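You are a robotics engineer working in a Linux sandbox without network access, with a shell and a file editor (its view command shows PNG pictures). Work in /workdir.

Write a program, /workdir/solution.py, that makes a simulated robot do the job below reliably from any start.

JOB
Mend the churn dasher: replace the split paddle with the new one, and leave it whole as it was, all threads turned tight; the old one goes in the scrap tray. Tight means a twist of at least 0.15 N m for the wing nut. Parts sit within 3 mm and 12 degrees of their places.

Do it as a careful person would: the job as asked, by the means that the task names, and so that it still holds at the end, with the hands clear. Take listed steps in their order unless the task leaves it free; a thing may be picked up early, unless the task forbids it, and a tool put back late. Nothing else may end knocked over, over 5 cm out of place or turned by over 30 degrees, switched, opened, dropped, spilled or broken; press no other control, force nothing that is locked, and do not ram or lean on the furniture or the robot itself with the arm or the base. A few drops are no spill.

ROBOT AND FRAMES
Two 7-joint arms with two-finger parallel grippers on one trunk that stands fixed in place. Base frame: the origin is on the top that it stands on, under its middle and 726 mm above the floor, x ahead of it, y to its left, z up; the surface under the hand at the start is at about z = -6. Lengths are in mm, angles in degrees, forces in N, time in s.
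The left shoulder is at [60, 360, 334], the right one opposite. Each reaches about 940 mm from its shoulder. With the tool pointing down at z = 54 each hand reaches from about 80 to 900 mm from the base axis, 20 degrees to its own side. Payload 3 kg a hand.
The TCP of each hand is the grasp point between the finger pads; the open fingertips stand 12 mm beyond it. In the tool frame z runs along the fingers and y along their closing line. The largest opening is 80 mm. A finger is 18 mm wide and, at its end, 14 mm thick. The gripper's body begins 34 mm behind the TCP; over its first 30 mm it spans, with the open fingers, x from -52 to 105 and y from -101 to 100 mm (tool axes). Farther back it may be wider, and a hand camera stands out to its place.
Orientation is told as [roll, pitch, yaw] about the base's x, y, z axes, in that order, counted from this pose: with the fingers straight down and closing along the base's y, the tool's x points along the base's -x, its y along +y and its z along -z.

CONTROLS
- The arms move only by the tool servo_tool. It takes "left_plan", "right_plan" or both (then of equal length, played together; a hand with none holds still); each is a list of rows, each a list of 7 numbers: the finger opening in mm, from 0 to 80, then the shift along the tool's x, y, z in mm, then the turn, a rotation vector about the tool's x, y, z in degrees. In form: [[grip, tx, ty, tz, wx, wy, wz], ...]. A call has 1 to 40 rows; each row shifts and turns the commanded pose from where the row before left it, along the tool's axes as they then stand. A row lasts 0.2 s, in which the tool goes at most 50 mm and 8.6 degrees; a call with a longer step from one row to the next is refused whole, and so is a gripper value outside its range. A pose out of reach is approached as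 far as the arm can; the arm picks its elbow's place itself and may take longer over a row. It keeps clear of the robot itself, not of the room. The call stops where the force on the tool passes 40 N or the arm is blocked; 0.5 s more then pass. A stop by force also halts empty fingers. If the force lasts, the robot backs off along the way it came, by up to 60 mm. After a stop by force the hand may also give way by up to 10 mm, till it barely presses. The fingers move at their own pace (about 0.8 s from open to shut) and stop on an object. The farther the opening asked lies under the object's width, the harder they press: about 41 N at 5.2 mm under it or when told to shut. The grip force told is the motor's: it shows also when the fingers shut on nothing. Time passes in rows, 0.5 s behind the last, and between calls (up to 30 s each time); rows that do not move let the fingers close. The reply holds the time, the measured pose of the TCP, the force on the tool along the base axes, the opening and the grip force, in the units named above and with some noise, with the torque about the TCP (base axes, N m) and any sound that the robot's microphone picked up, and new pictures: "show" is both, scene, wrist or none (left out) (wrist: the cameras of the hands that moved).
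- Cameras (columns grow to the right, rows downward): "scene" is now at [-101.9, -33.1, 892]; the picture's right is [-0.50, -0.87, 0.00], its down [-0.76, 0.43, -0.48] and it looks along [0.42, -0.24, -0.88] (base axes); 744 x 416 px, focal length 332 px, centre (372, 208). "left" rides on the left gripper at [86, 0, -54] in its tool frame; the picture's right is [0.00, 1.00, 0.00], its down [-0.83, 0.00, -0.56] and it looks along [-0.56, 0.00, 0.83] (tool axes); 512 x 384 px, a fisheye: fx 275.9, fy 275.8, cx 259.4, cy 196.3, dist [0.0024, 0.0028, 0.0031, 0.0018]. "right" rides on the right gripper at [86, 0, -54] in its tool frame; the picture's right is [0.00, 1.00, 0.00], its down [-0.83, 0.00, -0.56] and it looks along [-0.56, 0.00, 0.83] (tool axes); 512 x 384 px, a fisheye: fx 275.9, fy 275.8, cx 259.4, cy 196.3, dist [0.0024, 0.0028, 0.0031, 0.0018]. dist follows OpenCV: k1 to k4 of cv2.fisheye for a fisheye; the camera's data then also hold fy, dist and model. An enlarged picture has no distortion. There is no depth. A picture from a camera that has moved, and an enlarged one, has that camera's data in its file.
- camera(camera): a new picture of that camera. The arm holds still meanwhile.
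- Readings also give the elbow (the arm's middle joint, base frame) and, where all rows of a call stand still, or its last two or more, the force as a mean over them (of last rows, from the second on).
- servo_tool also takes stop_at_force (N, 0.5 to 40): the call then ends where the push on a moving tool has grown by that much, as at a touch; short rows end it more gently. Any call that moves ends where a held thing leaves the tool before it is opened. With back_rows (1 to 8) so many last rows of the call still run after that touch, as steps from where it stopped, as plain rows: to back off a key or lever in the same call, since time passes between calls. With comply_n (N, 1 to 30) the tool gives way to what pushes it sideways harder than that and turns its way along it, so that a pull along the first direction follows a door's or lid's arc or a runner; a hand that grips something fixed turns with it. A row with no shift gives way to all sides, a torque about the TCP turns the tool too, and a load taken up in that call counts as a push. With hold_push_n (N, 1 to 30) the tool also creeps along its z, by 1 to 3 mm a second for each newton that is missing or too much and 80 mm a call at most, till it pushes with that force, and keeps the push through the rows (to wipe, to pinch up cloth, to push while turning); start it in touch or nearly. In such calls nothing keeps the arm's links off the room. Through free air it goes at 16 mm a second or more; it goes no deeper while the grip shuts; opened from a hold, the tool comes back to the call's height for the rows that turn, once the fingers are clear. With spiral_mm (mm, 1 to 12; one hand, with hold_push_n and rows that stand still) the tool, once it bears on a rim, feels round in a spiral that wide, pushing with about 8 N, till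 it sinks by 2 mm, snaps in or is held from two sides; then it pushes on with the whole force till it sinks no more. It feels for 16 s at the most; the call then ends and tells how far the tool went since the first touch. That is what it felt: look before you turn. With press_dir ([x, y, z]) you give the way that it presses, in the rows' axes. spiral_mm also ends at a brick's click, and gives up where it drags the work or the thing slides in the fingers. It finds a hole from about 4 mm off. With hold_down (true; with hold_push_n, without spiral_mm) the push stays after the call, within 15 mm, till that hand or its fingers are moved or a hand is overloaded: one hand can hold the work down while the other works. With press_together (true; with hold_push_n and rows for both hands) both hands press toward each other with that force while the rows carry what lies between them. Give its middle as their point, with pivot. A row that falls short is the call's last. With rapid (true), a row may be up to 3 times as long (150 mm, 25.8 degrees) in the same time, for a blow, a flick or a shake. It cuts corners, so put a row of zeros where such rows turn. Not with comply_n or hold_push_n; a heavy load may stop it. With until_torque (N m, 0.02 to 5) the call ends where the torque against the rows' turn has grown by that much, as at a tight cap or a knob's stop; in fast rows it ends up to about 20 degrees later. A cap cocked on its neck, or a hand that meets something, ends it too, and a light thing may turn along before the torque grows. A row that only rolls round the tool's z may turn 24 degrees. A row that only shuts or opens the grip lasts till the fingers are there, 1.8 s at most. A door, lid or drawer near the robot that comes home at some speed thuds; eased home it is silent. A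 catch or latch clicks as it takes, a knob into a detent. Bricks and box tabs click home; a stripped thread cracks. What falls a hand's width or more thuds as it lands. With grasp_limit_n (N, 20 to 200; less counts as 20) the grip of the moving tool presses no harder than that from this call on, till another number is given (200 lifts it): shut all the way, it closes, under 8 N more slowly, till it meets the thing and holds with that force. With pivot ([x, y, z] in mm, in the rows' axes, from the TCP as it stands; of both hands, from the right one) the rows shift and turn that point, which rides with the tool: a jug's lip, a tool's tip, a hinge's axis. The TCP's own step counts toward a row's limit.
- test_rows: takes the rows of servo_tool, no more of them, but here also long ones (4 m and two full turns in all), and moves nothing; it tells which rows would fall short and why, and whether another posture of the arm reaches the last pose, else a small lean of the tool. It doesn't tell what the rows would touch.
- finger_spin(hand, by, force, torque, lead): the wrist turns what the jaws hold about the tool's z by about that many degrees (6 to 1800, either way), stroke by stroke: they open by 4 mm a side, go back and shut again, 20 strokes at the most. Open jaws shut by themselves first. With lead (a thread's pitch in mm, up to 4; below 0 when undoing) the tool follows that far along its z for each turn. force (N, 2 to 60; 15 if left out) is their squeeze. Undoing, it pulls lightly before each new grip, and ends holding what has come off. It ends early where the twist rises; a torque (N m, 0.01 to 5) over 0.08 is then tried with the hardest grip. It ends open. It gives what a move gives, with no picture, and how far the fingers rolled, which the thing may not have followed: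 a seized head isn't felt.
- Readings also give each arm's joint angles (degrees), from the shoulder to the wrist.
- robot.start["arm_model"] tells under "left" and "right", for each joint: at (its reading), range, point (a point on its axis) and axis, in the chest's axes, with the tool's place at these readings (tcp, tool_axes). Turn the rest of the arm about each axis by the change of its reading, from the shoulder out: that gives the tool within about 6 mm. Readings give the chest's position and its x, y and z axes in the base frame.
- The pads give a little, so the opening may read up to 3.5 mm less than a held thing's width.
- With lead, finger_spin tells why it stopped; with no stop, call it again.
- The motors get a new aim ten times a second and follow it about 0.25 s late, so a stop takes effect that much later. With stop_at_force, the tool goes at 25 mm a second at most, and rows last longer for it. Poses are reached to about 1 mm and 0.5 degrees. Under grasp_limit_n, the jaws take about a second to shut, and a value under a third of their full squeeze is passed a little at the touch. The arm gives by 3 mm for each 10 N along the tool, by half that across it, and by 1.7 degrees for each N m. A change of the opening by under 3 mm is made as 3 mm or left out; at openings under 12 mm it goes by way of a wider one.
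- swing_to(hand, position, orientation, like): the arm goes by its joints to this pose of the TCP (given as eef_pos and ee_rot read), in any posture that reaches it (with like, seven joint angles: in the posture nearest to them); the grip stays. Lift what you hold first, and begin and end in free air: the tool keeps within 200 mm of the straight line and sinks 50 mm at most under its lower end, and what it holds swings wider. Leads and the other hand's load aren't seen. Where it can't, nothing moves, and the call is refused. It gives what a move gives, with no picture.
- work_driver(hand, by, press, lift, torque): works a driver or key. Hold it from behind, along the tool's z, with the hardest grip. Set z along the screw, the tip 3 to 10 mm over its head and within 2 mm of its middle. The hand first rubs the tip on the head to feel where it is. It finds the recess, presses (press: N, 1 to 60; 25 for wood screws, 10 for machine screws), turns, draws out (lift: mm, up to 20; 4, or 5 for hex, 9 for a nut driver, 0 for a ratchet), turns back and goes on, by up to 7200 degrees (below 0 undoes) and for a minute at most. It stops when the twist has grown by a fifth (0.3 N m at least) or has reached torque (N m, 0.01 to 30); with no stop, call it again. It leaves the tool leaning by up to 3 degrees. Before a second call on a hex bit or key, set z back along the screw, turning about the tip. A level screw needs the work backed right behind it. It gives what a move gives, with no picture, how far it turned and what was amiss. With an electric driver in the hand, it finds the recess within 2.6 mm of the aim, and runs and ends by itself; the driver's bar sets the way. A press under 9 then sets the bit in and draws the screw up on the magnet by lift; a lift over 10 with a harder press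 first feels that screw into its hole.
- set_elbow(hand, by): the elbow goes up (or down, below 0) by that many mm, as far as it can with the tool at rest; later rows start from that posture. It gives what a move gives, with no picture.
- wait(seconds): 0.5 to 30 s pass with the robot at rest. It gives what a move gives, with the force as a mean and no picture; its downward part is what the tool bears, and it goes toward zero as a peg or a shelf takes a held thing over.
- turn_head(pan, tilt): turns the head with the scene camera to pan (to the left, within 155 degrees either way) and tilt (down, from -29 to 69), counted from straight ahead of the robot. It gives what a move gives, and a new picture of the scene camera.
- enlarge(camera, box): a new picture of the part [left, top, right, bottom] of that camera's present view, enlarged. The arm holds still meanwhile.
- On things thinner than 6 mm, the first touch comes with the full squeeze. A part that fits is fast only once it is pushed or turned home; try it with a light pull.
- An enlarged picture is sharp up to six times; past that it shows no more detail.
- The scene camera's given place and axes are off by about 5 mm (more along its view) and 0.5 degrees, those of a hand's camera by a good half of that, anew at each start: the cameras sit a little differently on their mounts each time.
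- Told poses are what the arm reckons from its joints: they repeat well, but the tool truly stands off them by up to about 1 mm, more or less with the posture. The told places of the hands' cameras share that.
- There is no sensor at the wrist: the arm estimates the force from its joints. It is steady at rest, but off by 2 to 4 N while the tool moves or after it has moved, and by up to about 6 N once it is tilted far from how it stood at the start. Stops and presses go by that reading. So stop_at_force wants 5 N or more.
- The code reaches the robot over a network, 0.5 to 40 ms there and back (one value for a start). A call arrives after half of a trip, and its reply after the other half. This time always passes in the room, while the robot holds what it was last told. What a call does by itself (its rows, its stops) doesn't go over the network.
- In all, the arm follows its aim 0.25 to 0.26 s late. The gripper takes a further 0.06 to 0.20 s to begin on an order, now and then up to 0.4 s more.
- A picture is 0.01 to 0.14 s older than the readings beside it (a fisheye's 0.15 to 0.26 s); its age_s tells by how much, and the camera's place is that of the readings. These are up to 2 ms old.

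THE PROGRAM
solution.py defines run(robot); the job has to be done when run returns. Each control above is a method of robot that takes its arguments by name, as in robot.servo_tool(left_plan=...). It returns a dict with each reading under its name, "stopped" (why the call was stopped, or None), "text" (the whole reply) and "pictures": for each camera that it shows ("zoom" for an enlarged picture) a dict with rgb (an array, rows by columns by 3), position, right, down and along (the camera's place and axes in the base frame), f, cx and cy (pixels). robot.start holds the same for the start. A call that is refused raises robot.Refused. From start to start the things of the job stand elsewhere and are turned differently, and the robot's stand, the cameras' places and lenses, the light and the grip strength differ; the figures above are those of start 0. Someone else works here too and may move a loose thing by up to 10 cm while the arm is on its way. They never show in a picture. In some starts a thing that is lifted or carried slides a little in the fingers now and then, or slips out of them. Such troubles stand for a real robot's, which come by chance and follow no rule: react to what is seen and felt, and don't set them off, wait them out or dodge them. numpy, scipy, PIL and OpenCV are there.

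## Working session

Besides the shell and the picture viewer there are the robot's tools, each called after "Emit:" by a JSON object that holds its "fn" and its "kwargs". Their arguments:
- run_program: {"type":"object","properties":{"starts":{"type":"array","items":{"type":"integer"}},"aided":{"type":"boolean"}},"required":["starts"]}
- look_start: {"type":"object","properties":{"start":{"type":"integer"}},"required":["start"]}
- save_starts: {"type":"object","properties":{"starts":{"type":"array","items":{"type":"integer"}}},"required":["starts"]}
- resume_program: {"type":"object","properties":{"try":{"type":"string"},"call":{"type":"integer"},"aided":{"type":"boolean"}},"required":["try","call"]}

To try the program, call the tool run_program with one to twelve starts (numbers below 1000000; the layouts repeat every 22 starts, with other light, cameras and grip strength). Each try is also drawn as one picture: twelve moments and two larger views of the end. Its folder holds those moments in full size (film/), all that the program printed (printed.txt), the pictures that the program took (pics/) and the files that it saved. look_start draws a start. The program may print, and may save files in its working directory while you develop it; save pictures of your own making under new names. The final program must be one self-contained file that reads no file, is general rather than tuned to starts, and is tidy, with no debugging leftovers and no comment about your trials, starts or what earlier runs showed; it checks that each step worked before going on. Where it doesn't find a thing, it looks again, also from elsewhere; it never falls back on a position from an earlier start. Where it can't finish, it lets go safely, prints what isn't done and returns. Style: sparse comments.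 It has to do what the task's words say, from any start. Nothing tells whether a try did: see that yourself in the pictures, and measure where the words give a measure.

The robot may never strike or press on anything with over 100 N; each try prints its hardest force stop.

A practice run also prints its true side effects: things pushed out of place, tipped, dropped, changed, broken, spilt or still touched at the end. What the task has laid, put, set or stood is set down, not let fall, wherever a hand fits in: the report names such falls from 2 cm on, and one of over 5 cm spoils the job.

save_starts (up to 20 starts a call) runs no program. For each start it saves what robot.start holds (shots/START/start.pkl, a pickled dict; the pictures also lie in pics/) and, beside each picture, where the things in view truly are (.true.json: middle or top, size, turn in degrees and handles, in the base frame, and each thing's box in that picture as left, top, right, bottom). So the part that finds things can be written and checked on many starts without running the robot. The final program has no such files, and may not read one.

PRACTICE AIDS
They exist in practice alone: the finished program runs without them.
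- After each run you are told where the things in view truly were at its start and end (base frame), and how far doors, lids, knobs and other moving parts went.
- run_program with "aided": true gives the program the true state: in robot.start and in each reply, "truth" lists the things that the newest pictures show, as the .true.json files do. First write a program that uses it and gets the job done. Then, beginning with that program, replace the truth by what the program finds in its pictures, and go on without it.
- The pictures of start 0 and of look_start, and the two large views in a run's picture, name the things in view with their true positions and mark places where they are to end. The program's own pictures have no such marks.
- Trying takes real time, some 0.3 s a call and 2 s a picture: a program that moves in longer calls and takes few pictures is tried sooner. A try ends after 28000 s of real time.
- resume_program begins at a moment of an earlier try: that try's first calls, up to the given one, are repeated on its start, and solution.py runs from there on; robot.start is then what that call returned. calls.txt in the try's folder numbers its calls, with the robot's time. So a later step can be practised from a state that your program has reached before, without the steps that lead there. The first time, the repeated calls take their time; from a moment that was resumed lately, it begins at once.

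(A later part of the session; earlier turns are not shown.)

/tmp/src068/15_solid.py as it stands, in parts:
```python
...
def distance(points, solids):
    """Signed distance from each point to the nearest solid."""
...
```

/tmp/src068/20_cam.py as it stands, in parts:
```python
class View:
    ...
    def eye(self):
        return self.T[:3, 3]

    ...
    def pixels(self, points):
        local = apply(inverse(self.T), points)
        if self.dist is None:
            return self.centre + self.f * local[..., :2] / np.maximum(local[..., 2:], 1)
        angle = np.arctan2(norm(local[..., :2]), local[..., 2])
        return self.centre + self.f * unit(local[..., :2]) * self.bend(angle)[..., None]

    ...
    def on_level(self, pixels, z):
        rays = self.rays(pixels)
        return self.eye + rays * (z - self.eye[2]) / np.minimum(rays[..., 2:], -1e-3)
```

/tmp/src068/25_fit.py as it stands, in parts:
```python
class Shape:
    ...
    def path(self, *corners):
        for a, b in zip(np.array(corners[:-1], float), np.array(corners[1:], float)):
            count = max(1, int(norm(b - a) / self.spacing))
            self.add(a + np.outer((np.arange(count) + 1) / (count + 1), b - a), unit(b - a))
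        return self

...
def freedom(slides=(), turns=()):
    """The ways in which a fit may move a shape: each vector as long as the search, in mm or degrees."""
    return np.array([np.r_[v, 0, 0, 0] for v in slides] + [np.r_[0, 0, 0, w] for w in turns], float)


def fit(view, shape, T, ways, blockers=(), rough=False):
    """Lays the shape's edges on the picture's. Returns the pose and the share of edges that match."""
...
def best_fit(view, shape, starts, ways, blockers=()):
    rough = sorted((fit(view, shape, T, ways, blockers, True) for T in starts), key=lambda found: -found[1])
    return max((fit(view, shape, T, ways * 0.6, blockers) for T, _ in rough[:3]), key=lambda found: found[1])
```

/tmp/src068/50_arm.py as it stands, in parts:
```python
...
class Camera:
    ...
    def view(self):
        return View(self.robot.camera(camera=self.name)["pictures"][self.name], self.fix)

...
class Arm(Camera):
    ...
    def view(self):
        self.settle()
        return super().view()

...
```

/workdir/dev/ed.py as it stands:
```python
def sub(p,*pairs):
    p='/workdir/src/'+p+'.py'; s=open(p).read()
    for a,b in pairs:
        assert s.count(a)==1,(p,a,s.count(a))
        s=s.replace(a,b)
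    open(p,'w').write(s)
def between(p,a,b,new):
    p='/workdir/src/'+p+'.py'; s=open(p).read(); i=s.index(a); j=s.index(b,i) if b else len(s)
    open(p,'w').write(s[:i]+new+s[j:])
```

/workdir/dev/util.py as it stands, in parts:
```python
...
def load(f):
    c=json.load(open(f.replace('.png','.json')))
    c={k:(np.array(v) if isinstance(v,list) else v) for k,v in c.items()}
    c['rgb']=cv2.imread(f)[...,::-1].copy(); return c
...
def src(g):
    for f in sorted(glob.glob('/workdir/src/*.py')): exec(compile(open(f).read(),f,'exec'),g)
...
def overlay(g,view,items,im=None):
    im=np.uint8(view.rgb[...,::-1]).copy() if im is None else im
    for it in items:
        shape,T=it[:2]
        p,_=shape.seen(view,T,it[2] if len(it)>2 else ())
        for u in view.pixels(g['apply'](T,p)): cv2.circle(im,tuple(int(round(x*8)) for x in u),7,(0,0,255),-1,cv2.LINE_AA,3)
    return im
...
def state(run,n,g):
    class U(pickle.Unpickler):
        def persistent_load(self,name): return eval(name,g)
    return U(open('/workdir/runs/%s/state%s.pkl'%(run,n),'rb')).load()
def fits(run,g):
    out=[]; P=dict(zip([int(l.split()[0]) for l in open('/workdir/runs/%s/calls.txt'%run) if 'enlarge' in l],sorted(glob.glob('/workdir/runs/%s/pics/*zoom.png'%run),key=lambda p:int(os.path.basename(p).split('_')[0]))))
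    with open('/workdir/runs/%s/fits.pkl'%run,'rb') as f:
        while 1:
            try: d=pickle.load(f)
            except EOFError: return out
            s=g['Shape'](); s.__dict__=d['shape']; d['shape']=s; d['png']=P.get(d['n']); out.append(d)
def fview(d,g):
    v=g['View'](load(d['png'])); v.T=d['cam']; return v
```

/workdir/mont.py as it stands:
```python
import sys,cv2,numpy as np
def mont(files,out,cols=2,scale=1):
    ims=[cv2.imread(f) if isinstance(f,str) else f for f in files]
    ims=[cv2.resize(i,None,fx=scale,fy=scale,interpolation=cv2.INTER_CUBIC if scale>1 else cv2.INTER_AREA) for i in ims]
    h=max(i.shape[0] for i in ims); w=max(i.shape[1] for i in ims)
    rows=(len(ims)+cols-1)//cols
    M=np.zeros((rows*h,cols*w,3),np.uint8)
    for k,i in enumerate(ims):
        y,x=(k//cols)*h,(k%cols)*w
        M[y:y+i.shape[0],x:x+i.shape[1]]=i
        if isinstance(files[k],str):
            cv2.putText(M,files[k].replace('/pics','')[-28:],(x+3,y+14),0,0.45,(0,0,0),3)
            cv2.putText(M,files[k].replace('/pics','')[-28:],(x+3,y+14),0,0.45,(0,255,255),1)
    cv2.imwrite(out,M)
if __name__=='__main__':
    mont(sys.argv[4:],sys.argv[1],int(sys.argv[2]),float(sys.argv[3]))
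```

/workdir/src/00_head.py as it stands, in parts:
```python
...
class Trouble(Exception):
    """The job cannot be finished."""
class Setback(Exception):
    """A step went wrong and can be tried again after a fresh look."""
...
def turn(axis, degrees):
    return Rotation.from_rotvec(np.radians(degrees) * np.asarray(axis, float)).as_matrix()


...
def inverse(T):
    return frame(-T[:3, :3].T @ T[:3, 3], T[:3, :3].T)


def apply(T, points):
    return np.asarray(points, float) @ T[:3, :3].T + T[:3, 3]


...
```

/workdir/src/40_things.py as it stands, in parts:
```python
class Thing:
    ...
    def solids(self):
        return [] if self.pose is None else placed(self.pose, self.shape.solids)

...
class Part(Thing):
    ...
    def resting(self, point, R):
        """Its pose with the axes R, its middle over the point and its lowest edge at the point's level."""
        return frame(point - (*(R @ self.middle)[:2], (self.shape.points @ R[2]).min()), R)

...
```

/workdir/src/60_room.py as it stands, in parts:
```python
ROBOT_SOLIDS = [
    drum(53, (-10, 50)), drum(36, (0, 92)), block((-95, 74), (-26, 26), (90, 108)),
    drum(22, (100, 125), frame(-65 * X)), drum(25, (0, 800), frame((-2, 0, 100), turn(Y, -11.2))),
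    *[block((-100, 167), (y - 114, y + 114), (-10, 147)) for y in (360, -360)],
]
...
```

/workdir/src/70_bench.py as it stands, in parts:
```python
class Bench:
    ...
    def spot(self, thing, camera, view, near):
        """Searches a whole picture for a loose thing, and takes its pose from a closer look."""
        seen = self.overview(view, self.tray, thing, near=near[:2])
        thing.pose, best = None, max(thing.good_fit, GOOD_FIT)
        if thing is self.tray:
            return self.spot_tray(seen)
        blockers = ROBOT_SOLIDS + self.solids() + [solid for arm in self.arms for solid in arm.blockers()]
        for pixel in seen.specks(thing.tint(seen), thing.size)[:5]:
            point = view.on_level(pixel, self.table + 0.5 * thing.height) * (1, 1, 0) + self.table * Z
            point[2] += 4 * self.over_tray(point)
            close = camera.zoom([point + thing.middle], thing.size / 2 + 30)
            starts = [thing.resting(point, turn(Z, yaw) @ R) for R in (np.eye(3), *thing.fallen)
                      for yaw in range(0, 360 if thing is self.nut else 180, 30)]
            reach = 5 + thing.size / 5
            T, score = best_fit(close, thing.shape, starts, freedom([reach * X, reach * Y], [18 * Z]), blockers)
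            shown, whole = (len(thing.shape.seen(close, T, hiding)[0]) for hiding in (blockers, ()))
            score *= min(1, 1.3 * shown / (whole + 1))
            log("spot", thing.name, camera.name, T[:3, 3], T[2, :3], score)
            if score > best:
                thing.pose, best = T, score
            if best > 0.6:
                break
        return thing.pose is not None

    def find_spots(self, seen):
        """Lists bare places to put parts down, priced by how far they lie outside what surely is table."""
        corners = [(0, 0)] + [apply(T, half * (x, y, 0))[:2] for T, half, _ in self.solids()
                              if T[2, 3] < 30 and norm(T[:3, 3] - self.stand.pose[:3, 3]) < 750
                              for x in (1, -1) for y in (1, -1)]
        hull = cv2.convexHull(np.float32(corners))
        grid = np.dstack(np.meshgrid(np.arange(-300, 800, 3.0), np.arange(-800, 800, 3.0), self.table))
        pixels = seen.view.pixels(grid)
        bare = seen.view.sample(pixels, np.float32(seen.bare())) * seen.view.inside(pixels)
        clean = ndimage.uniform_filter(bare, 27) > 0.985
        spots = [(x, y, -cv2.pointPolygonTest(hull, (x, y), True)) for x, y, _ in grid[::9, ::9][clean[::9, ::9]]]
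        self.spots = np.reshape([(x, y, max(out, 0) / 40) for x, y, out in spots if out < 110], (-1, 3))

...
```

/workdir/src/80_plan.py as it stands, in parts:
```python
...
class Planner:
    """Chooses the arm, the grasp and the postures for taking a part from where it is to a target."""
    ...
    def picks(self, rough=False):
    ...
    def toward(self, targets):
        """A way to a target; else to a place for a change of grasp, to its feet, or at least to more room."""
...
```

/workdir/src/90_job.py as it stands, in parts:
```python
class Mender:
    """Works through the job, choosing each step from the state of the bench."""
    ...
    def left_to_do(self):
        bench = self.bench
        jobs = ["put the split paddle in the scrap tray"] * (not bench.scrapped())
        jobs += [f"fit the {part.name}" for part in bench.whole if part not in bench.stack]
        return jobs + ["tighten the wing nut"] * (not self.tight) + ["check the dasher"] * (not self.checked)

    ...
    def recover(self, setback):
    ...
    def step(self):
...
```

```bash
cd /workdir && ls runs/073_start1027 | head -30; grep -n "SETBACK\|spot\|TROUBLE" runs/073_start1027/log.txt | cut -c1-170 | head -50; cat build.sh; cat dev/devlog.py | head -80
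```

```text
calls.txt
film
film.png
fits.pkl
log.txt
pics
printed.txt
solution.py
state142.pkl
state280.pkl
5:  25.6 #11 spot new paddle scene [ 272.74 -139.13    0.  ] [0. 0. 1.] 0.72
93: 260.2 #142 SETBACK the upper paddle slipped out of the fingers
95: 262.8 #146 spot upper paddle left [ 141.8  -185.17    5.97] [0. 1. 0.] 0.28
97: 265.5 #148 spot upper paddle left [-547.39  -73.19    5.97] [0. 1. 0.] 0.24
99: 268.3 #150 spot upper paddle left [ 273.69 -948.57    5.97] [0. 1. 0.] 0.15
102: 275.0 #155 spot upper paddle left [ 156.25 -156.28    5.97] [0. 1. 0.] 0.16
104: 277.8 #157 spot upper paddle left [-473.22 -176.29   -3.93] [0. 0. 1.] 0.26
108: 284.4 #161 spot upper paddle scene [ 159.42 -162.72    5.97] [0. 1. 0.] 0.38
110: 288.8 #163 spot upper paddle scene [ 158.38 -164.25    5.97] [0. 1. 0.] 0.4
112: 288.8 #164 spot upper paddle scene [-594.07  613.31   42.07] [-1.  0.  0.] 0.25
114: 295.8 #166 spot upper paddle scene [ 161.52 -162.99    5.97] [0. 1. 0.] 0.38
116: 295.8 #167 spot upper paddle scene [ -567.35 -1117.6      5.97] [0. 1. 0.] 0.21
118: 295.8 #168 spot upper paddle scene [ -682.89 -1016.86    42.07] [-1.  0.  0.] 0.4
120: 295.8 #169 spot upper paddle scene [-1076.1   -706.52    42.07] [-1.  0.  0.] 0.43
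122: 307.4 #171 spot upper paddle scene [-1300.24   310.76    42.07] [-1.  0.  0.] 0.35
124: 314.1 #173 spot upper paddle scene [ 162.04 -166.05    5.97] [0. 1. 0.] 0.43
126: 314.1 #174 spot upper paddle scene [-596.16  604.21   42.07] [-1.  0.  0.] 0.25
128: 314.1 #175 spot upper paddle scene [-1313.42   242.96    42.07] [-1.  0.  0.] 0.39
130: 314.1 #176 spot upper paddle scene [ -492.8  -1195.18    -3.93] [0. 0. 1.] 0.17
132: 314.1 #177 spot upper paddle scene [ -719.62 -1013.53    42.07] [-1.  0.  0.] 0.39
136: 331.1 #183 spot upper paddle left [ 151.32 -154.19    5.97] [0. 1. 0.] 0.28
138: 333.7 #185 spot upper paddle left [-147.    -79.4     5.97] [0. 1. 0.] 0.16
141: 339.8 #190 spot upper paddle left [ 147.27 -172.63    5.97] [0. 1. 0.] 0.33
143: 342.4 #192 spot upper paddle left [  51.17 -187.74   42.07] [-1.  0.  0.] 0.17
146: 348.3 #197 spot upper paddle left [ 286.65 -174.59   -3.93] [0. 0. 1.] 0.24
149: 356.2 #202 spot upper paddle left [ 144.94 -160.92    5.97] [0. 1. 0.] 0.34
151: 358.8 #204 spot upper paddle left [-548.69 -132.2     5.97] [0. 1. 0.] 0.2
153: 361.2 #206 spot upper paddle left [-265.02  -23.21   42.07] [-1.  0.  0.] 0.31
156: 367.1 #211 spot upper paddle left [ 143.43 -162.25    5.97] [0. 1. 0.] 0.32
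158: 369.9 #213 spot upper paddle left [-566.31  -56.6    -3.93] [0. 0. 1.] 0.22
160: 372.7 #215 spot upper paddle left [  78.03 -799.85    5.97] [0. 1. 0.] 0.17
162: 375.4 #217 spot upper paddle left [ 198.7  -820.73    5.97] [0. 1. 0.] 0.19
165: 380.9 #222 spot upper paddle left [ 158.22 -156.31    5.97] [0. 1. 0.] 0.16
167: 383.4 #224 spot upper paddle left [-454.43  -84.44   -3.93] [0. 0. 1.] 0.23
169: 386.1 #226 spot upper paddle left [ 227.71 -872.35    5.97] [0. 1. 0.] 0.16
171: 388.8 #228 spot upper paddle left [ 461.75 -573.75    5.97] [0. 1. 0.] 0.09
183: 414.7 #247 spot upper paddle right [-257.08   37.78    5.97] [0. 1. 0.] 0.3
197: 442.3 #263 spot upper paddle left [ 177.23 -180.55    5.97] [0. 1. 0.] 0.35
210: 466.9 #278 spot upper paddle right [ 136.76 -206.9     5.97] [0. 1. 0.] 0.34
212: 469.5 #280 spot upper paddle right [ 342.62 -701.24    5.97] [0. 1. 0.] 0.26
213: 469.5 #280 TROUBLE the upper paddle is nowhere to be seen Traceback (most recent call last):
cd /workdir; cat src/*.py $1 dev/devlog.py > solution.py; python3 -m py_compile solution.py


def log(*a):
    print("%6.1f" % SPY.get("t", 0), "#%d" % SPY.get("n", 0), *[np.round(x, 2) if isinstance(x, (float, np.floating, np.ndarray)) else x for x in a], file=LOG, flush=True)
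    if a[0] in ("SETBACK", "TROUBLE", "DUMP") and SPY.get("dumped") != SPY.get("n"):
        dump()


def dump():
    import pickle, sys
    SPY["dumped"] = SPY.get("n")
    f = sys._getframe(1)
    while f and not isinstance(f.f_locals.get("self", f.f_locals.get("mender")), Mender):
        f = f.f_back
    if f is None:
        return
    class P(pickle.Pickler):
        def persistent_id(self, o):
            if isinstance(o, Spy):
                return "None"
            if callable(o) and getattr(o, "__module__", 0) == dump.__module__ and hasattr(o, "__qualname__"):
                return o.__qualname__
    try:
        with open("state%d.pkl" % SPY.get("n", 0), "wb") as out:
            P(out).dump(f.f_locals.get("self", f.f_locals.get("mender")))
    except Exception as e:
        log("no dump", e)


class Spy:
    def __init__(self, robot):
        self.robot, self.start, self.Refused = robot, robot.start, robot.Refused

    def __getattr__(self, name):
        def call(**kw):
            SPY["n"] = SPY.get("n", 0) + 1
            try:
                r = getattr(self.robot, name)(**kw)
            except self.Refused as e:
                log("REFUSED", name, str(e)[:200])
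                raise
            SPY["t"] = r.get("t", SPY.get("t", 0))
            if r.get("stopped") and "as much as was asked" not in r["stopped"]:
                log("STOP", name, r["stopped"][:160])
            for line in r["text"].splitlines():
                if "sound" in line or "heard" in line:
                    log("SOUND", line)
            if name == "enlarge":
                log("   truth", *["%s %s %s;" % (t["name"][:7], t.get("centre"), t.get("yaw", t.get("turn"))) for t in r.get("truth") or [] if t["name"] != "leaflet"])
            return r
        return call


LOG, SPY, _run = open("log.txt", "w"), {}, run
np.set_printoptions(suppress=True, linewidth=200)


def run(robot):
    import time
    try:
        _run(Spy(robot))
    finally:
        log("cpu", time.process_time())


_fit = fit


def fit(view, shape, T, ways, blockers=(), rough=False):
    import pickle, sys
    out = _fit(view, shape, T, ways, blockers, rough)
    if not rough:
        with open("fits.pkl", "ab") as f:
            pickle.dump(dict(n=SPY.get("n"), t=SPY.get("t"), cam=view.T, shape=shape.__dict__, T=T, ways=ways, blockers=blockers, out=out, by=sys._getframe(1).f_code.co_name), f)
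    return out
```

```bash
cd /workdir/dev && cat ../src/20_cam.py && cat > t70.py <<'E'
from util import *
src(globals())
run='073_start1027'
m=state(run,142,globals()); b=m.bench; thing=b.upper
F=[d for d in fits(run,globals()) if d['n']>142]
byn={}
for d in F:
    if d['n'] not in byn or d['out'][1]>byn[d['n']]['out'][1]: byn[d['n']]=d
def propped(view,thing,T,blockers):
    def footed(T,R):
        rise=apply(thing.resting(b.table*Z,R),thing.middle)[2]
        return thing.resting(view.on_level(view.pixels(apply(T,thing.middle)),rise)*(1,1,0)+b.table*Z,R)
    starts=[footed(T,turn(turn(Z,yaw)@X,tilt)@T[:3,:3]) for yaw in range(0,360,45) for tilt in (15,35)]
    T,score=best_fit(view,thing.shape,starts,freedom([15*X,15*Y],14*np.eye(3)),blockers)
    return fit(view,thing.shape,footed(T,T[:3,:3]),freedom([3*X,3*Y],4*np.eye(3)),blockers)
ims=[]
for n,d in byn.items():
    T,s=d['out']
    c=apply(T,thing.middle)
    gap=distance(c,b.solids()+ROBOT_SOLIDS)
    if gap>60: continue
    v=fview(d,globals()); t=time.time()
    T2,s2=propped(v,thing,T,d['blockers'])
    print(n,round(float(gap)),np.round(c),round(s,2),'->',np.round(apply(T2,thing.middle),1),np.round(T2[2,:3],2),round(s2,2),round(time.time()-t,1))
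    ims.append(cv2.resize(overlay(globals(),v,[(thing.shape,T2,d['blockers'])]),(400,400)))
while len(ims)%4: ims.append(0*ims[0])
cv2.imwrite('/tmp/a.png',np.vstack([np.hstack(ims[i:i+4]) for i in range(0,len(ims),4)]))
E
python3 t70.py
```

```text
class View:
    """A picture with its camera. fix corrects the camera's told place, in the camera's own frame."""

    def __init__(self, picture, fix=np.eye(4)):
        axes = np.array([picture["right"], picture["down"], picture["along"]], float).T
        self.T = frame(picture["position"], Rotation.from_matrix(axes).as_matrix()) @ fix
        self.rgb = np.ascontiguousarray(picture["rgb"], dtype=np.float32)
        self.f = np.array([picture["f"], picture.get("fy", picture["f"])])
        self.centre = np.array([picture["cx"], picture["cy"]]) - 0.5
        self.dist = picture.get("dist")
        self.size = np.array(self.rgb.shape[1::-1])

    @property
    def eye(self):
        return self.T[:3, 3]

    def bend(self, angle):
        return angle * np.polyval([*self.dist[::-1], 1], angle**2)

    def pixels(self, points):
        local = apply(inverse(self.T), points)
        if self.dist is None:
            return self.centre + self.f * local[..., :2] / np.maximum(local[..., 2:], 1)
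        angle = np.arctan2(norm(local[..., :2]), local[..., 2])
        return self.centre + self.f * unit(local[..., :2]) * self.bend(angle)[..., None]

    def inside(self, pixels, border=1):
        return ((pixels >= border) & (pixels <= self.size - 1 - border)).all(-1)

    def sample(self, pixels, image=None):
        pixels = np.clip(pixels, -9, 9999).astype(np.float32)
        return cv2.remap(self.rgb if image is None else image, pixels, None, cv2.INTER_LINEAR,
                         borderMode=cv2.BORDER_REPLICATE)

    def rays(self, pixels):
        flat = (np.asarray(pixels, float) - self.centre) / self.f
        angle = np.arctan(norm(flat))
        if self.dist is not None:
            angles = np.linspace(0, 1.5, 300)
            angle = np.interp(norm(flat), self.bend(angles), angles)
        local = np.concatenate([unit(flat) * np.sin(angle)[..., None], np.cos(angle)[..., None]], -1)
        return local @ self.T[:3, :3].T

    def on_level(self, pixels, z):
        rays = self.rays(pixels)
        return self.eye + rays * (z - self.eye[2]) / np.minimum(rays[..., 2:], -1e-3)
146 20 [ 158. -192.    6.] 0.29 -> [ 169.2 -168.8   22.1] [ 0.49  0.87 -0.03] 0.74 2.0
155 5 [ 173. -163.    6.] 0.33 -> [ 167.4 -166.7   19. ] [ 0.42  0.91 -0.  ] 0.86 1.9
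161 12 [ 174. -173.    6.] 0.49 -> [ 170.  -170.1   18.9] [0.4  0.91 0.01] 0.81 1.6
163 12 [ 173. -175.    6.] 0.44 -> [ 168.  -171.5   19.1] [0.41 0.91 0.01] 0.78 1.6
166 14 [ 177. -173.    6.] 0.46 -> [ 172.2 -170.6   18.6] [0.4  0.92 0.01] 0.81 1.8
173 16 [ 177. -177.    6.] 0.43 -> [ 171.7 -173.3   18.7] [0.4  0.92 0.01] 0.79 1.5
183 -1 [ 169. -159.    6.] 0.54 -> [ 169.7 -165.7   19. ] [0.42 0.91 0.  ] 0.84 1.5
190 9 [ 164. -180.    6.] 0.45 -> [ 169.3 -165.8   19.5] [0.42 0.91 0.02] 0.86 1.7
197 -2 [ 287. -175.   14.] 0.25 -> [ 260.  -142.3   44.4] [ 0.84 -0.3   0.45] 0.35 2.2
202 -2 [ 163. -164.    6.] 0.41 -> [ 167.7 -166.7   18.9] [ 0.42  0.91 -0.01] 0.84 2.5
211 -3 [ 161. -165.    6.] 0.4 -> [ 168.2 -166.8   18.9] [0.42 0.91 0.  ] 0.85 1.7
222 6 [ 175. -163.    6.] 0.33 -> [ 168.4 -166.8   19. ] [0.42 0.91 0.  ] 0.88 1.4
263 29 [ 173. -198.    6.] 0.35 -> [ 136.4 -188.5   28.3] [-0.49  0.77 -0.4 ] 0.56 1.5
278 36 [ 155. -210.    6.] 0.42 -> [ 157.6 -235.5   16.7] [0.46 0.88 0.09] 0.49 1.5
```

```bash
cd /workdir && python3 - <<'E'
import sys; sys.path.insert(0,'dev')
from ed import *
sub('70_bench',('''            shown, whole = (len(''','''            if score < 0.7 and thing.size > 60 and distance(point, blockers) < 40:
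                T, score = max((T, score), self.propped(close, thing, T, blockers), key=lambda found: found[1])
            shown, whole = (len('''),
('''    def find_spots(self, seen):''','''    def propped(self, view, part, T, blockers):
        """Fits a part as leaning on something, with one edge on the table. So free a fit counts for less."""
        def footed(T, R):
            level = apply(part.resting(self.table * Z, R), part.middle)[2]
            return part.resting(self.below(view, view.pixels(apply(T, part.middle)), level), R)

        tilts = [turn(turn(Z, yaw) @ X, tilt) for yaw in range(0, 360, 45) for tilt in (15, 35)]
        starts = [footed(T, tilt @ T[:3, :3]) for tilt in tilts]
        T, _ = best_fit(view, part.shape, starts, freedom([15 * X, 15 * Y], 14 * np.eye(3)), blockers)
        T, score = fit(view, part.shape, footed(T, T[:3, :3]), freedom([3 * X, 3 * Y], 4 * np.eye(3)), blockers)
        return T, score - 0.12

    def below(self, view, pixel, level):
        """The point of the table under what shows at the pixel, if that is at this level."""
        return np.r_[view.on_level(pixel, level)[:2], self.table]

    def find_spots(self, seen):'''),
('''            point = view.on_level(pixel, self.table + 0.5 * thing.height) * (1, 1, 0) + self.table * Z
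''','''            point = self.below(view, pixel, self.table + thing.height / 2)
'''))
E
cd dev; cat > t71.py <<'E'
from util import *
src(globals())
run='073_start1027'
m=state(run,142,globals()); b=m.bench; part=b.upper
d=max([d for d in fits(run,globals()) if d['n']==222],key=lambda d:d['out'][1])
T,s=b.propped(fview(d,globals()),part,d['out'][0],d['blockers'])
print(T,s, inverse(b.stand.pose)@T)
part.pose=T
for a in b.arms: print(a.name,a.load,a.q)
P=Planner(b,part)
for r in (False,True):
    pk=P.picks(r)
    print(len(pk))
    for p in pk[:8]:
        W=p.source@p.grasp.T
        print(round(p.cost,1),p.arm.name,p.grasp.T[:3,3].round(),p.grasp.neat,round(p.grasp.width),W[:3,3].round(),W[:3,2].round(2),W[:3,1].round(2))
t=time.time()
plan=P.toward([(0,b.stand.pose@part.seat@s) for s in part.turns])
print(time.time()-t,plan)
E
python3 t71.py
```

```text
[[   0.34363543   -0.16065705    0.92525888  151.78163846]
 [   0.84041832   -0.38704665   -0.3793309  -159.99411945]
 [   0.41906054    0.90795606    0.00201619   18.93843473]
 [   0.            0.            0.            1.        ]] 0.7626212040849135 [[ -0.25488053   0.1155064    0.96004905  72.3844564 ]
 [  0.87144947  -0.40283256   0.2798245  -45.41592767]
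 [  0.41906054   0.90795606   0.00201619  22.87056822]
 [  0.           0.           0.           1.        ]]
left None [ -2.4  39.9  82.4 124.3 -40.5  54.4 -24.8]
right None [ 22.4 -14.9   0.9  49.7   0.6 110.2  -0.2]
0
2
10.6 left [-22.  24.  17.] False 43 [ 157. -194.   32.] [-0. -0. -1.] [ 0.8  -0.61  0.  ]
28.0 right [-22.  24.  17.] False 43 [ 157. -194.   32.] [-0. -0. -1.] [ 0.8  -0.61  0.  ]
11.328557252883911 Plan(cost=np.float64(14.745296283665278), arm=<__main__.Arm object at 0x7f7e73a58440>, grasp=Grasp(T=array([[  0.87702037,  -0.2349969 ,  -0.41906054, -21.64191473],
       [ -0.40535512,   0.10631567,  -0.90795606,  24.24280603],
       [  0.25791956,   0.96616429,  -0.00201619,  17.47919235],
       [  0.        ,   0.        ,   0.        ,   1.        ]]), take=array([[  0.87702037,  -0.2349969 ,  -0.41906054, -21.64191473],
       [ -0.40535512,   0.10631567,  -0.90795606,  24.24280603],
       [  0.25791956,   0.96616429,  -0.00201619,  17.47919235],
       [  0.        ,   0.        ,   0.        ,   1.        ]]), width=np.float64(42.762075019121255), opening=np.float64(56.762075019121255), cost=1.5, neat=False), source=array([[   0.34363543,   -0.16065705,    0.92525888,  151.78163846],
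       [   0.84041832,   -0.38704665,   -0.3793309 , -159.99411945],
       [   0.41906054,    0.90795606,    0.00201619,   18.93843473],
       [   0.        ,    0.        ,    0.        ,    1.        ]]), pick=array([ 86.77279541,  23.60952983,  -6.44763828, 124.55602042,   4.86035242,  32.06035444, -50.5       ]), part=<__main__.Part object at 0x7f7e742edba0>, target=array([[  0.24692983,  -0.11610499,   0.96205264, 356.82716229],
       [  0.87373562,  -0.40266044,  -0.27285645, -91.55590159],
       [  0.41906054,   0.90795606,   0.00201619,  18.97265524],
       [  0.        ,   0.        ,   0.        ,   1.        ]]), place=array([ 70.31237196,  25.36821615, -12.22376532, 122.14922223,   9.49766605,  33.34968514, -69.5       ]))
```

```bash
cd /workdir && sh build.sh && ls dev/e*.py | tail -5
```

```text
dev/e62.py
dev/e7.py
dev/e8.py
dev/e9.py
dev/ed.py
```

Emit:
{"fn": "run_program", "kwargs": {"starts": [1027], "aided": true}}

```text
start 1027: the program ran to its end; ended at 678 s after 439 calls; force stops 0; side effects: none; picture: runs/074_start1027/film.png
truly, at the start (base frame, mm): paddle middle [271.0, -135.0, 14.0], turned 110.0 degrees; spacer middle [123.0, -79.0, 119.0], turned -38.0 degrees; paddle middle [123.0, -79.0, 144.0], turned 52.0 degrees; brass collar middle [123.0, -79.0, 166.0], turned -38.0 degrees; wing nut middle [123.0, -79.0, 180.0], turned -38.0 degrees; split paddle middle [123.0, -79.0, 94.0], turned -38.0 degrees; dash scrap top [514.0, -271.0, 0.0], turned -38.0 degrees; leaflet middle [566.0, -16.0, 129.0], turned -50.0 degrees
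truly, at the end (base frame, mm): paddle middle [123.0, -79.0, 94.0], turned 141.0 degrees; spacer middle [123.0, -79.0, 119.0], turned -34.0 degrees; paddle middle [123.0, -79.0, 144.0], turned 51.0 degrees; brass collar middle [124.0, -79.0, 166.0], turned -44.0 degrees; wing nut middle [123.0, -79.0, 180.0], turned 76.0 degrees; split paddle middle [514.0, -271.0, 18.0], turned 143.0 degrees; dash scrap top [514.0, -271.0, 0.0], turned -38.0 degrees
The dasher is mended and the split paddle is in the scrap tray.
```

```bash
cd /workdir && grep -n "SETBACK\|spot\|TROUBLE\|plan\|gripped" runs/074_start1027/log.txt | cut -c1-170 | head -50; cat dev/e62.py; diff <(sed -n 60,93p runs/073_start1027/log.txt | cut -c1-110) <(sed -n 60,93p runs/074_start1027/log.txt| cut -c1-110) | head -40
```

```text
5:  24.2 #11 spot new paddle scene [ 272.65 -139.06    0.  ] [0. 0. 1.] 0.71
22:  68.5 #29 gripped 15.2 [ 0.29  0.25 -0.04]
24:  75.6 #33 gripped 15.2 [-0.31  0.25  0.2 ]
26:  84.0 #38 gripped 15.2 [-0.01  0.45  0.9 ]
28:  91.8 #42 gripped 15.2 [-0.01  0.35  0.3 ]
30:  99.6 #46 gripped 15.2 [ 0.49  0.95 -0.4 ]
32: 108.1 #51 gripped 15.2 [-0.01  0.15  0.3 ]
34: 116.1 #56 gripped 15.2 [-0.31 -0.15  0.8 ]
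36: 123.8 #60 gripped 15.2 [-0.81 -0.45 -0.3 ]
38: 131.4 #64 gripped 15.2 [-0.71 -0.35 -0.2 ]
41: 141.2 #70 gripped 14.3 [-0.61 -0.15 -0.2 ]
44: 150.7 #76 gripped 14.3 [-0.51  0.05 -0.3 ]
47: 160.6 #82 gripped 14.3 [-0.21  0.05 -0.1 ]
50: 170.5 #88 gripped 14.3 [-0.61 -0.15  0.1 ]
52: 176.5 #92 plan wing nut 5.06 left [ 0.  0. 14.] -1.0 [239.48  11.27  -3.97]
61: 193.0 #103 plan brass collar 5.28 left [ 0.  0. 15.] -0.71 [212.48  92.27  -3.97]
70: 207.9 #115 gripped 23.1 [ 0.34 -0.77  0.66]
79: 224.9 #127 plan upper paddle 7.04 left [ 0.  0. 27.] -0.77 [ 320.48 -285.73   -3.96]
89: 243.0 #140 gripped 20.0 [0.15 0.3  0.26]
98: 262.3 #152 plan spacer 7.51 left [ 0.  0. 15.] -0.71 [158.48  65.27  -3.96]
106: 276.7 #163 gripped 21.8 [0.15 0.68 0.18]
115: 294.9 #175 plan split paddle 5.55 left [27. -0. 28.] -0.91 [ 511.   -273.91    0.37]
124: 311.4 #187 gripped 7.9 [0.1  0.24 0.59]
136: 336.5 #202 plan new paddle 4.66 left [-29.   0.  28.] -0.71 [123.36 -78.94  76.01]
145: 352.6 #216 gripped 7.9 [ 0.1  -0.17  0.31]
161: 380.2 #234 plan spacer 5.03 left [ 0.  0. 15.] -0.71 [123.41 -78.75 111.91]
168: 393.6 #246 gripped 21.8 [-0.11  0.36  0.27]
184: 417.5 #264 plan upper paddle 4.46 left [ 0.  0. 27.] -0.77 [123.29 -78.67 125.91]
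191: 431.3 #276 gripped 20.0 [-0.06  0.51  0.48]
208: 457.2 #296 plan brass collar 3.85 left [ 0.  0. 15.] -0.71 [123.06 -79.01 161.87]
216: 472.3 #309 gripped 23.1 [-0.11  0.57  0.  ]
232: 492.9 #327 plan wing nut 6.07 left [ 0.  0. 14.] -1.0 [123.46 -78.8  169.67]
240: 510.6 #340 gripped 15.2 [-0.5  -0.01 -0.17]
268: 549.3 #370 gripped 15.2 [-0.23  0.46 -0.19]
270: 555.7 #374 gripped 15.2 [-0.33  0.66 -0.11]
272: 565.2 #379 gripped 15.2 [-0.43  0.36  0.19]
274: 572.9 #383 gripped 15.2 [-0.53 -0.24 -0.01]
276: 580.1 #387 gripped 14.3 [-0.53 -0.34  0.49]
278: 589.0 #392 gripped 14.3 [-0.33  0.26 -0.11]
280: 596.4 #396 gripped 14.3 [-0.33  0.56  0.09]
282: 605.7 #400 gripped 14.3 [-0.43  0.46  0.59]
284: 617.9 #405 gripped 14.3 [-0.43  0.26 -0.01]
286: 627.4 #409 gripped 14.3 [-0.23  0.46 -0.21]
288: 637.5 #414 gripped 14.3 [-0.33  0.16  0.29]
290: 647.4 #418 gripped 14.3 [-0.43 -0.14 -0.03]
292: 658.4 #422 gripped 14.7 [-0.33  0.06 -0.23]


_step = Mender.step
def step(self):
    b = self.bench
    n = SPY["steps"] = SPY.get("steps", 0) + 1
    if n in (3, 6, 7, 9, 11):
        a = 77 * n
        b.put_dasher(shifted(b.stand.pose, turn(Z, a) @ X * {3: 9, 6: 25, 7: 90, 9: 14, 11: 50}[n]))
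        log("FAKE move", n)
    _step(self)
Mender.step = step
1,34c1,34
<  202.8 #102 sight wing nut 0.55 [-0.13 -0.67 -0.39] 2.62
<  202.8 #102 plan brass collar 5.25 left [ 0.  0. 15.] -0.71 [212.14  92.53  -4.01]
<  206.4 #103 swing left [  3.6   20.83  56.   136.91 -28.3   39.22  -3.17] 0.9 3.14 [  2.7  21.3  56.9 136.9 -2
<  208.1 #104 swing left [ 12.22  27.88  60.88 118.57   2.76  84.15  38.5 ] 0.88 4.6 [ 13.   27.1  60.  118.7   
<  210.4 #107    truth paddle [271.0, -135.0, 14.0] 110.0; spacer [123.0, -79.0, 119.0] -38.0; paddle [123.0, -7
<  210.4 #107 shaft 0.67 [123.54 -78.66  -4.01] -38.3 2
<  210.4 #107 tip 0.86 [-0.07  0.01  0.  ]
<  212.5 #110    truth paddle [271.0, -135.0, 14.0] 110.0; spacer [123.0, -79.0, 119.0] -38.0; paddle [123.0, -7
<  212.5 #110 shaft 0.63 [123.59 -78.66  -4.01] -38.21 2
<  212.5 #110 tip 0.76 [ 0.01  0.02 -0.  ]
<  218.3 #114 gripped 23.1 [ 0.   -0.26  0.31]
<  222.7 #116 swing left [  9.41  -3.99  44.01 140.98  12.43  86.4    7.83] 0.13 0.68 [  9.3  -3.9  44.1 140.9  
<  224.0 #117 swing left [ 16.19  19.78  36.07 142.63   0.25  64.9   16.5 ] 0.21 1.17 [ 16.4  19.6  35.9 142.7  
<  225.0 #119    truth paddle [271.0, -135.0, 14.0] 110.0; spacer [123.0, -79.0, 119.0] -38.0; paddle [124.0, -7
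<  225.0 #119 near/far 0.8 0.79
<  225.0 #119 held brass collar 0.8 [ 0.76 -0.24 -0.4 ] [-0.  -2.2  0. ]
<  230.7 #122 lowered True [ 0.44  0.17 -0.21] [-0.6 -1.   1. ]
<  236.3 #126    truth paddle [271.0, -135.0, 14.0] 110.0; spacer [123.0, -79.0, 119.0] -38.0; paddle [124.0, -7
<  236.3 #126 sight brass collar 0.61 [-0.4   0.3   0.31] 0.0
<  236.3 #126 plan upper paddle 7.24 left [ 0.  0. 29.] -1.0 [ 320.14 -285.47   -4.01]
<  239.6 #127 swing left [  6.39  12.43  52.88 137.88  -2.68  78.18   5.14] 1.68 3.44 [  8.   11.9  51.2 137.9  
<  241.4 #128 swing left [-12.15  24.72  90.67 136.09 -27.94  67.87 -12.89] 0.72 4.03 [-12.   24.   90.5 136.  -
<  242.4 #129 swing left [-14.29  32.93  97.85 137.86 -41.06  55.07 -17.  ] 0.47 2.49 [-14.6  32.5  98.  138.  -
<  244.7 #132    truth paddle [271.0, -135.0, 14.0] 110.0; spacer [123.0, -79.0, 119.0] -38.0; paddle [124.0, -7
<  244.7 #132 shaft 0.59 [123.51 -79.46  -4.01] -38.21 2
<  244.7 #132 tip 0.73 [-0.12  0.13  0.02]
<  246.7 #135    truth paddle [271.0, -135.0, 14.0] 110.0; spacer [123.0, -79.0, 119.0] -38.0; paddle [124.0, -7
<  246.7 #135 shaft 0.66 [123.65 -79.44  -3.99] -38.32 2
<  246.7 #135 tip 0.65 [-0.18  0.07  0.06]
<  254.4 #139 gripped 20.0 [0.14 0.17 0.23]
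<  259.2 #141 swing left [ -7.99  38.94  88.85 129.47 -41.6   54.73 -21.78] 1.2 5.65 [ -8.3  37.9  88.8 129.8 -4
<  260.2 #142 STOP swing_to stopped (left hand): the held thing left the tool; the commanded pose is now the mea
<  260.2 #142 SOUND heard: thud
<  260.2 #142 SETBACK the upper paddle slipped out of the fingers
---
>  193.0 #103 sight wing nut 0.55 [-0.48 -0.62 -0.18] -2.45
>  193.0 #103 plan brass collar 5.28 left [ 0.  0. 15.] -0.71 [212.48  92.27  -3.97]
>  196.4 #104 swing left [  3.39  20.59  56.37 136.92 -28.06  39.57  -3.23] 0.63 3.04 [  2.8  21.1  57.  136.7 -
>  198.2 #105 swing left [ 12.12  27.87  60.91 118.59   2.76  84.15  38.5 ] 1.11 4.68 [ 13.1  27.1  59.8 118.6  
```

```bash
cd /workdir && grep -l "pickle" dev/e*.py dev/res*.py 2>/dev/null; sed -n 140,146p runs/073_start1027/calls.txt | cut -c1-200; cat > dev/e70.py <<'E'


def work(self):
    import pickle
    robot = self.bench.robot
    class U(pickle.Unpickler):
        def persistent_load(self, name): return robot if name == "None" else eval(name)
        def find_class(self, module, name):
            return globals()[name] if module == Mender.__module__ or module == "__main__" else super().find_class(module, name)
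    old = U(open("/workdir/runs/073_start1027/state142.pkl", "rb")).load()
    self.__dict__ = old.__dict__
    self.recover(Setback("resumed", self.bench.upper))
    setbacks = 0
    while self.left_to_do():
        try:
            self.step()
        except Setback as setback:
            setbacks += 1
            if setbacks > 25:
                raise Trouble(setback) from None
            self.recover(setback)
Mender.work = work
E
sh build.sh dev/e70.py
```

```text
dev/e10.py
dev/e14.py
dev/e15.py
dev/e27.py
dev/e28.py
dev/e60.py
dev/e8.py
140 257.9 s servo_tool
141 259.2 s swing_to
142 260.2 s swing_to
143 261.3 s wait
144 261.3 s camera
145 262.8 s wait
146 262.8 s enlarge
```

Emit:
{"fn": "resume_program", "kwargs": {"try": "073_start1027", "call": 142, "aided": true}}

```text
start 1027: the program crashed; ended at 260 s after 0 calls; force stops 0; side effects: none; picture: runs/075_start1027/film.png
truly, at the start (base frame, mm): paddle middle [271.0, -135.0, 14.0], turned 110.0 degrees; spacer middle [123.0, -79.0, 119.0], turned -38.0 degrees; paddle middle [123.0, -79.0, 144.0], turned 52.0 degrees; brass collar middle [123.0, -79.0, 166.0], turned -38.0 degrees; wing nut middle [123.0, -79.0, 180.0], turned -38.0 degrees; split paddle middle [123.0, -79.0, 94.0], turned -38.0 degrees; dash scrap top [514.0, -271.0, 0.0], turned -38.0 degrees; leaflet middle [566.0, -16.0, 129.0], turned -50.0 degrees
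truly, at the end (base frame, mm): paddle middle [271.0, -135.0, 14.0], turned 110.0 degrees; spacer middle [124.0, -79.0, 119.0], turned -38.0 degrees; paddle middle [169.0, -166.0, 21.0], turned 67.0 degrees; brass collar middle [212.0, 93.0, 0.0], turned -15.0 degrees; split paddle middle [123.0, -79.0, 94.0], turned -38.0 degrees; dash scrap top [514.0, -271.0, 0.0], turned -38.0 degrees; scrap tray middle [514.0, -271.0, 14.0], turned -38.0 degrees; leaflet middle [566.0, -16.0, 129.0], turned -50.0 degrees
Traceback (most recent call last):
  File "solution.py", line 1946, in run
    _run(Spy(robot))
    ~~~~^^^^^^^^^^^^
  File "solution.py", line 1855, in run
    mender = Mender(robot)
  File "solution.py", line 1441, in __init__
    self.bench = Bench(robot)
                 ~~~~~^^^^^^^
  File "solution.py", line 1007, in __init__
    self.robot, self.head = robot, Camera(robot, "scene")
                                   ~~~~~~^^^^^^^^^^^^^^^^
  File "solution.py", line 702, in __init__
    self.lens = View(robot.start["pictures"][name])
                     ~~~~~~~~~~~~~~~~~~~~~~~^^^^^^
KeyError: 'scene'
```

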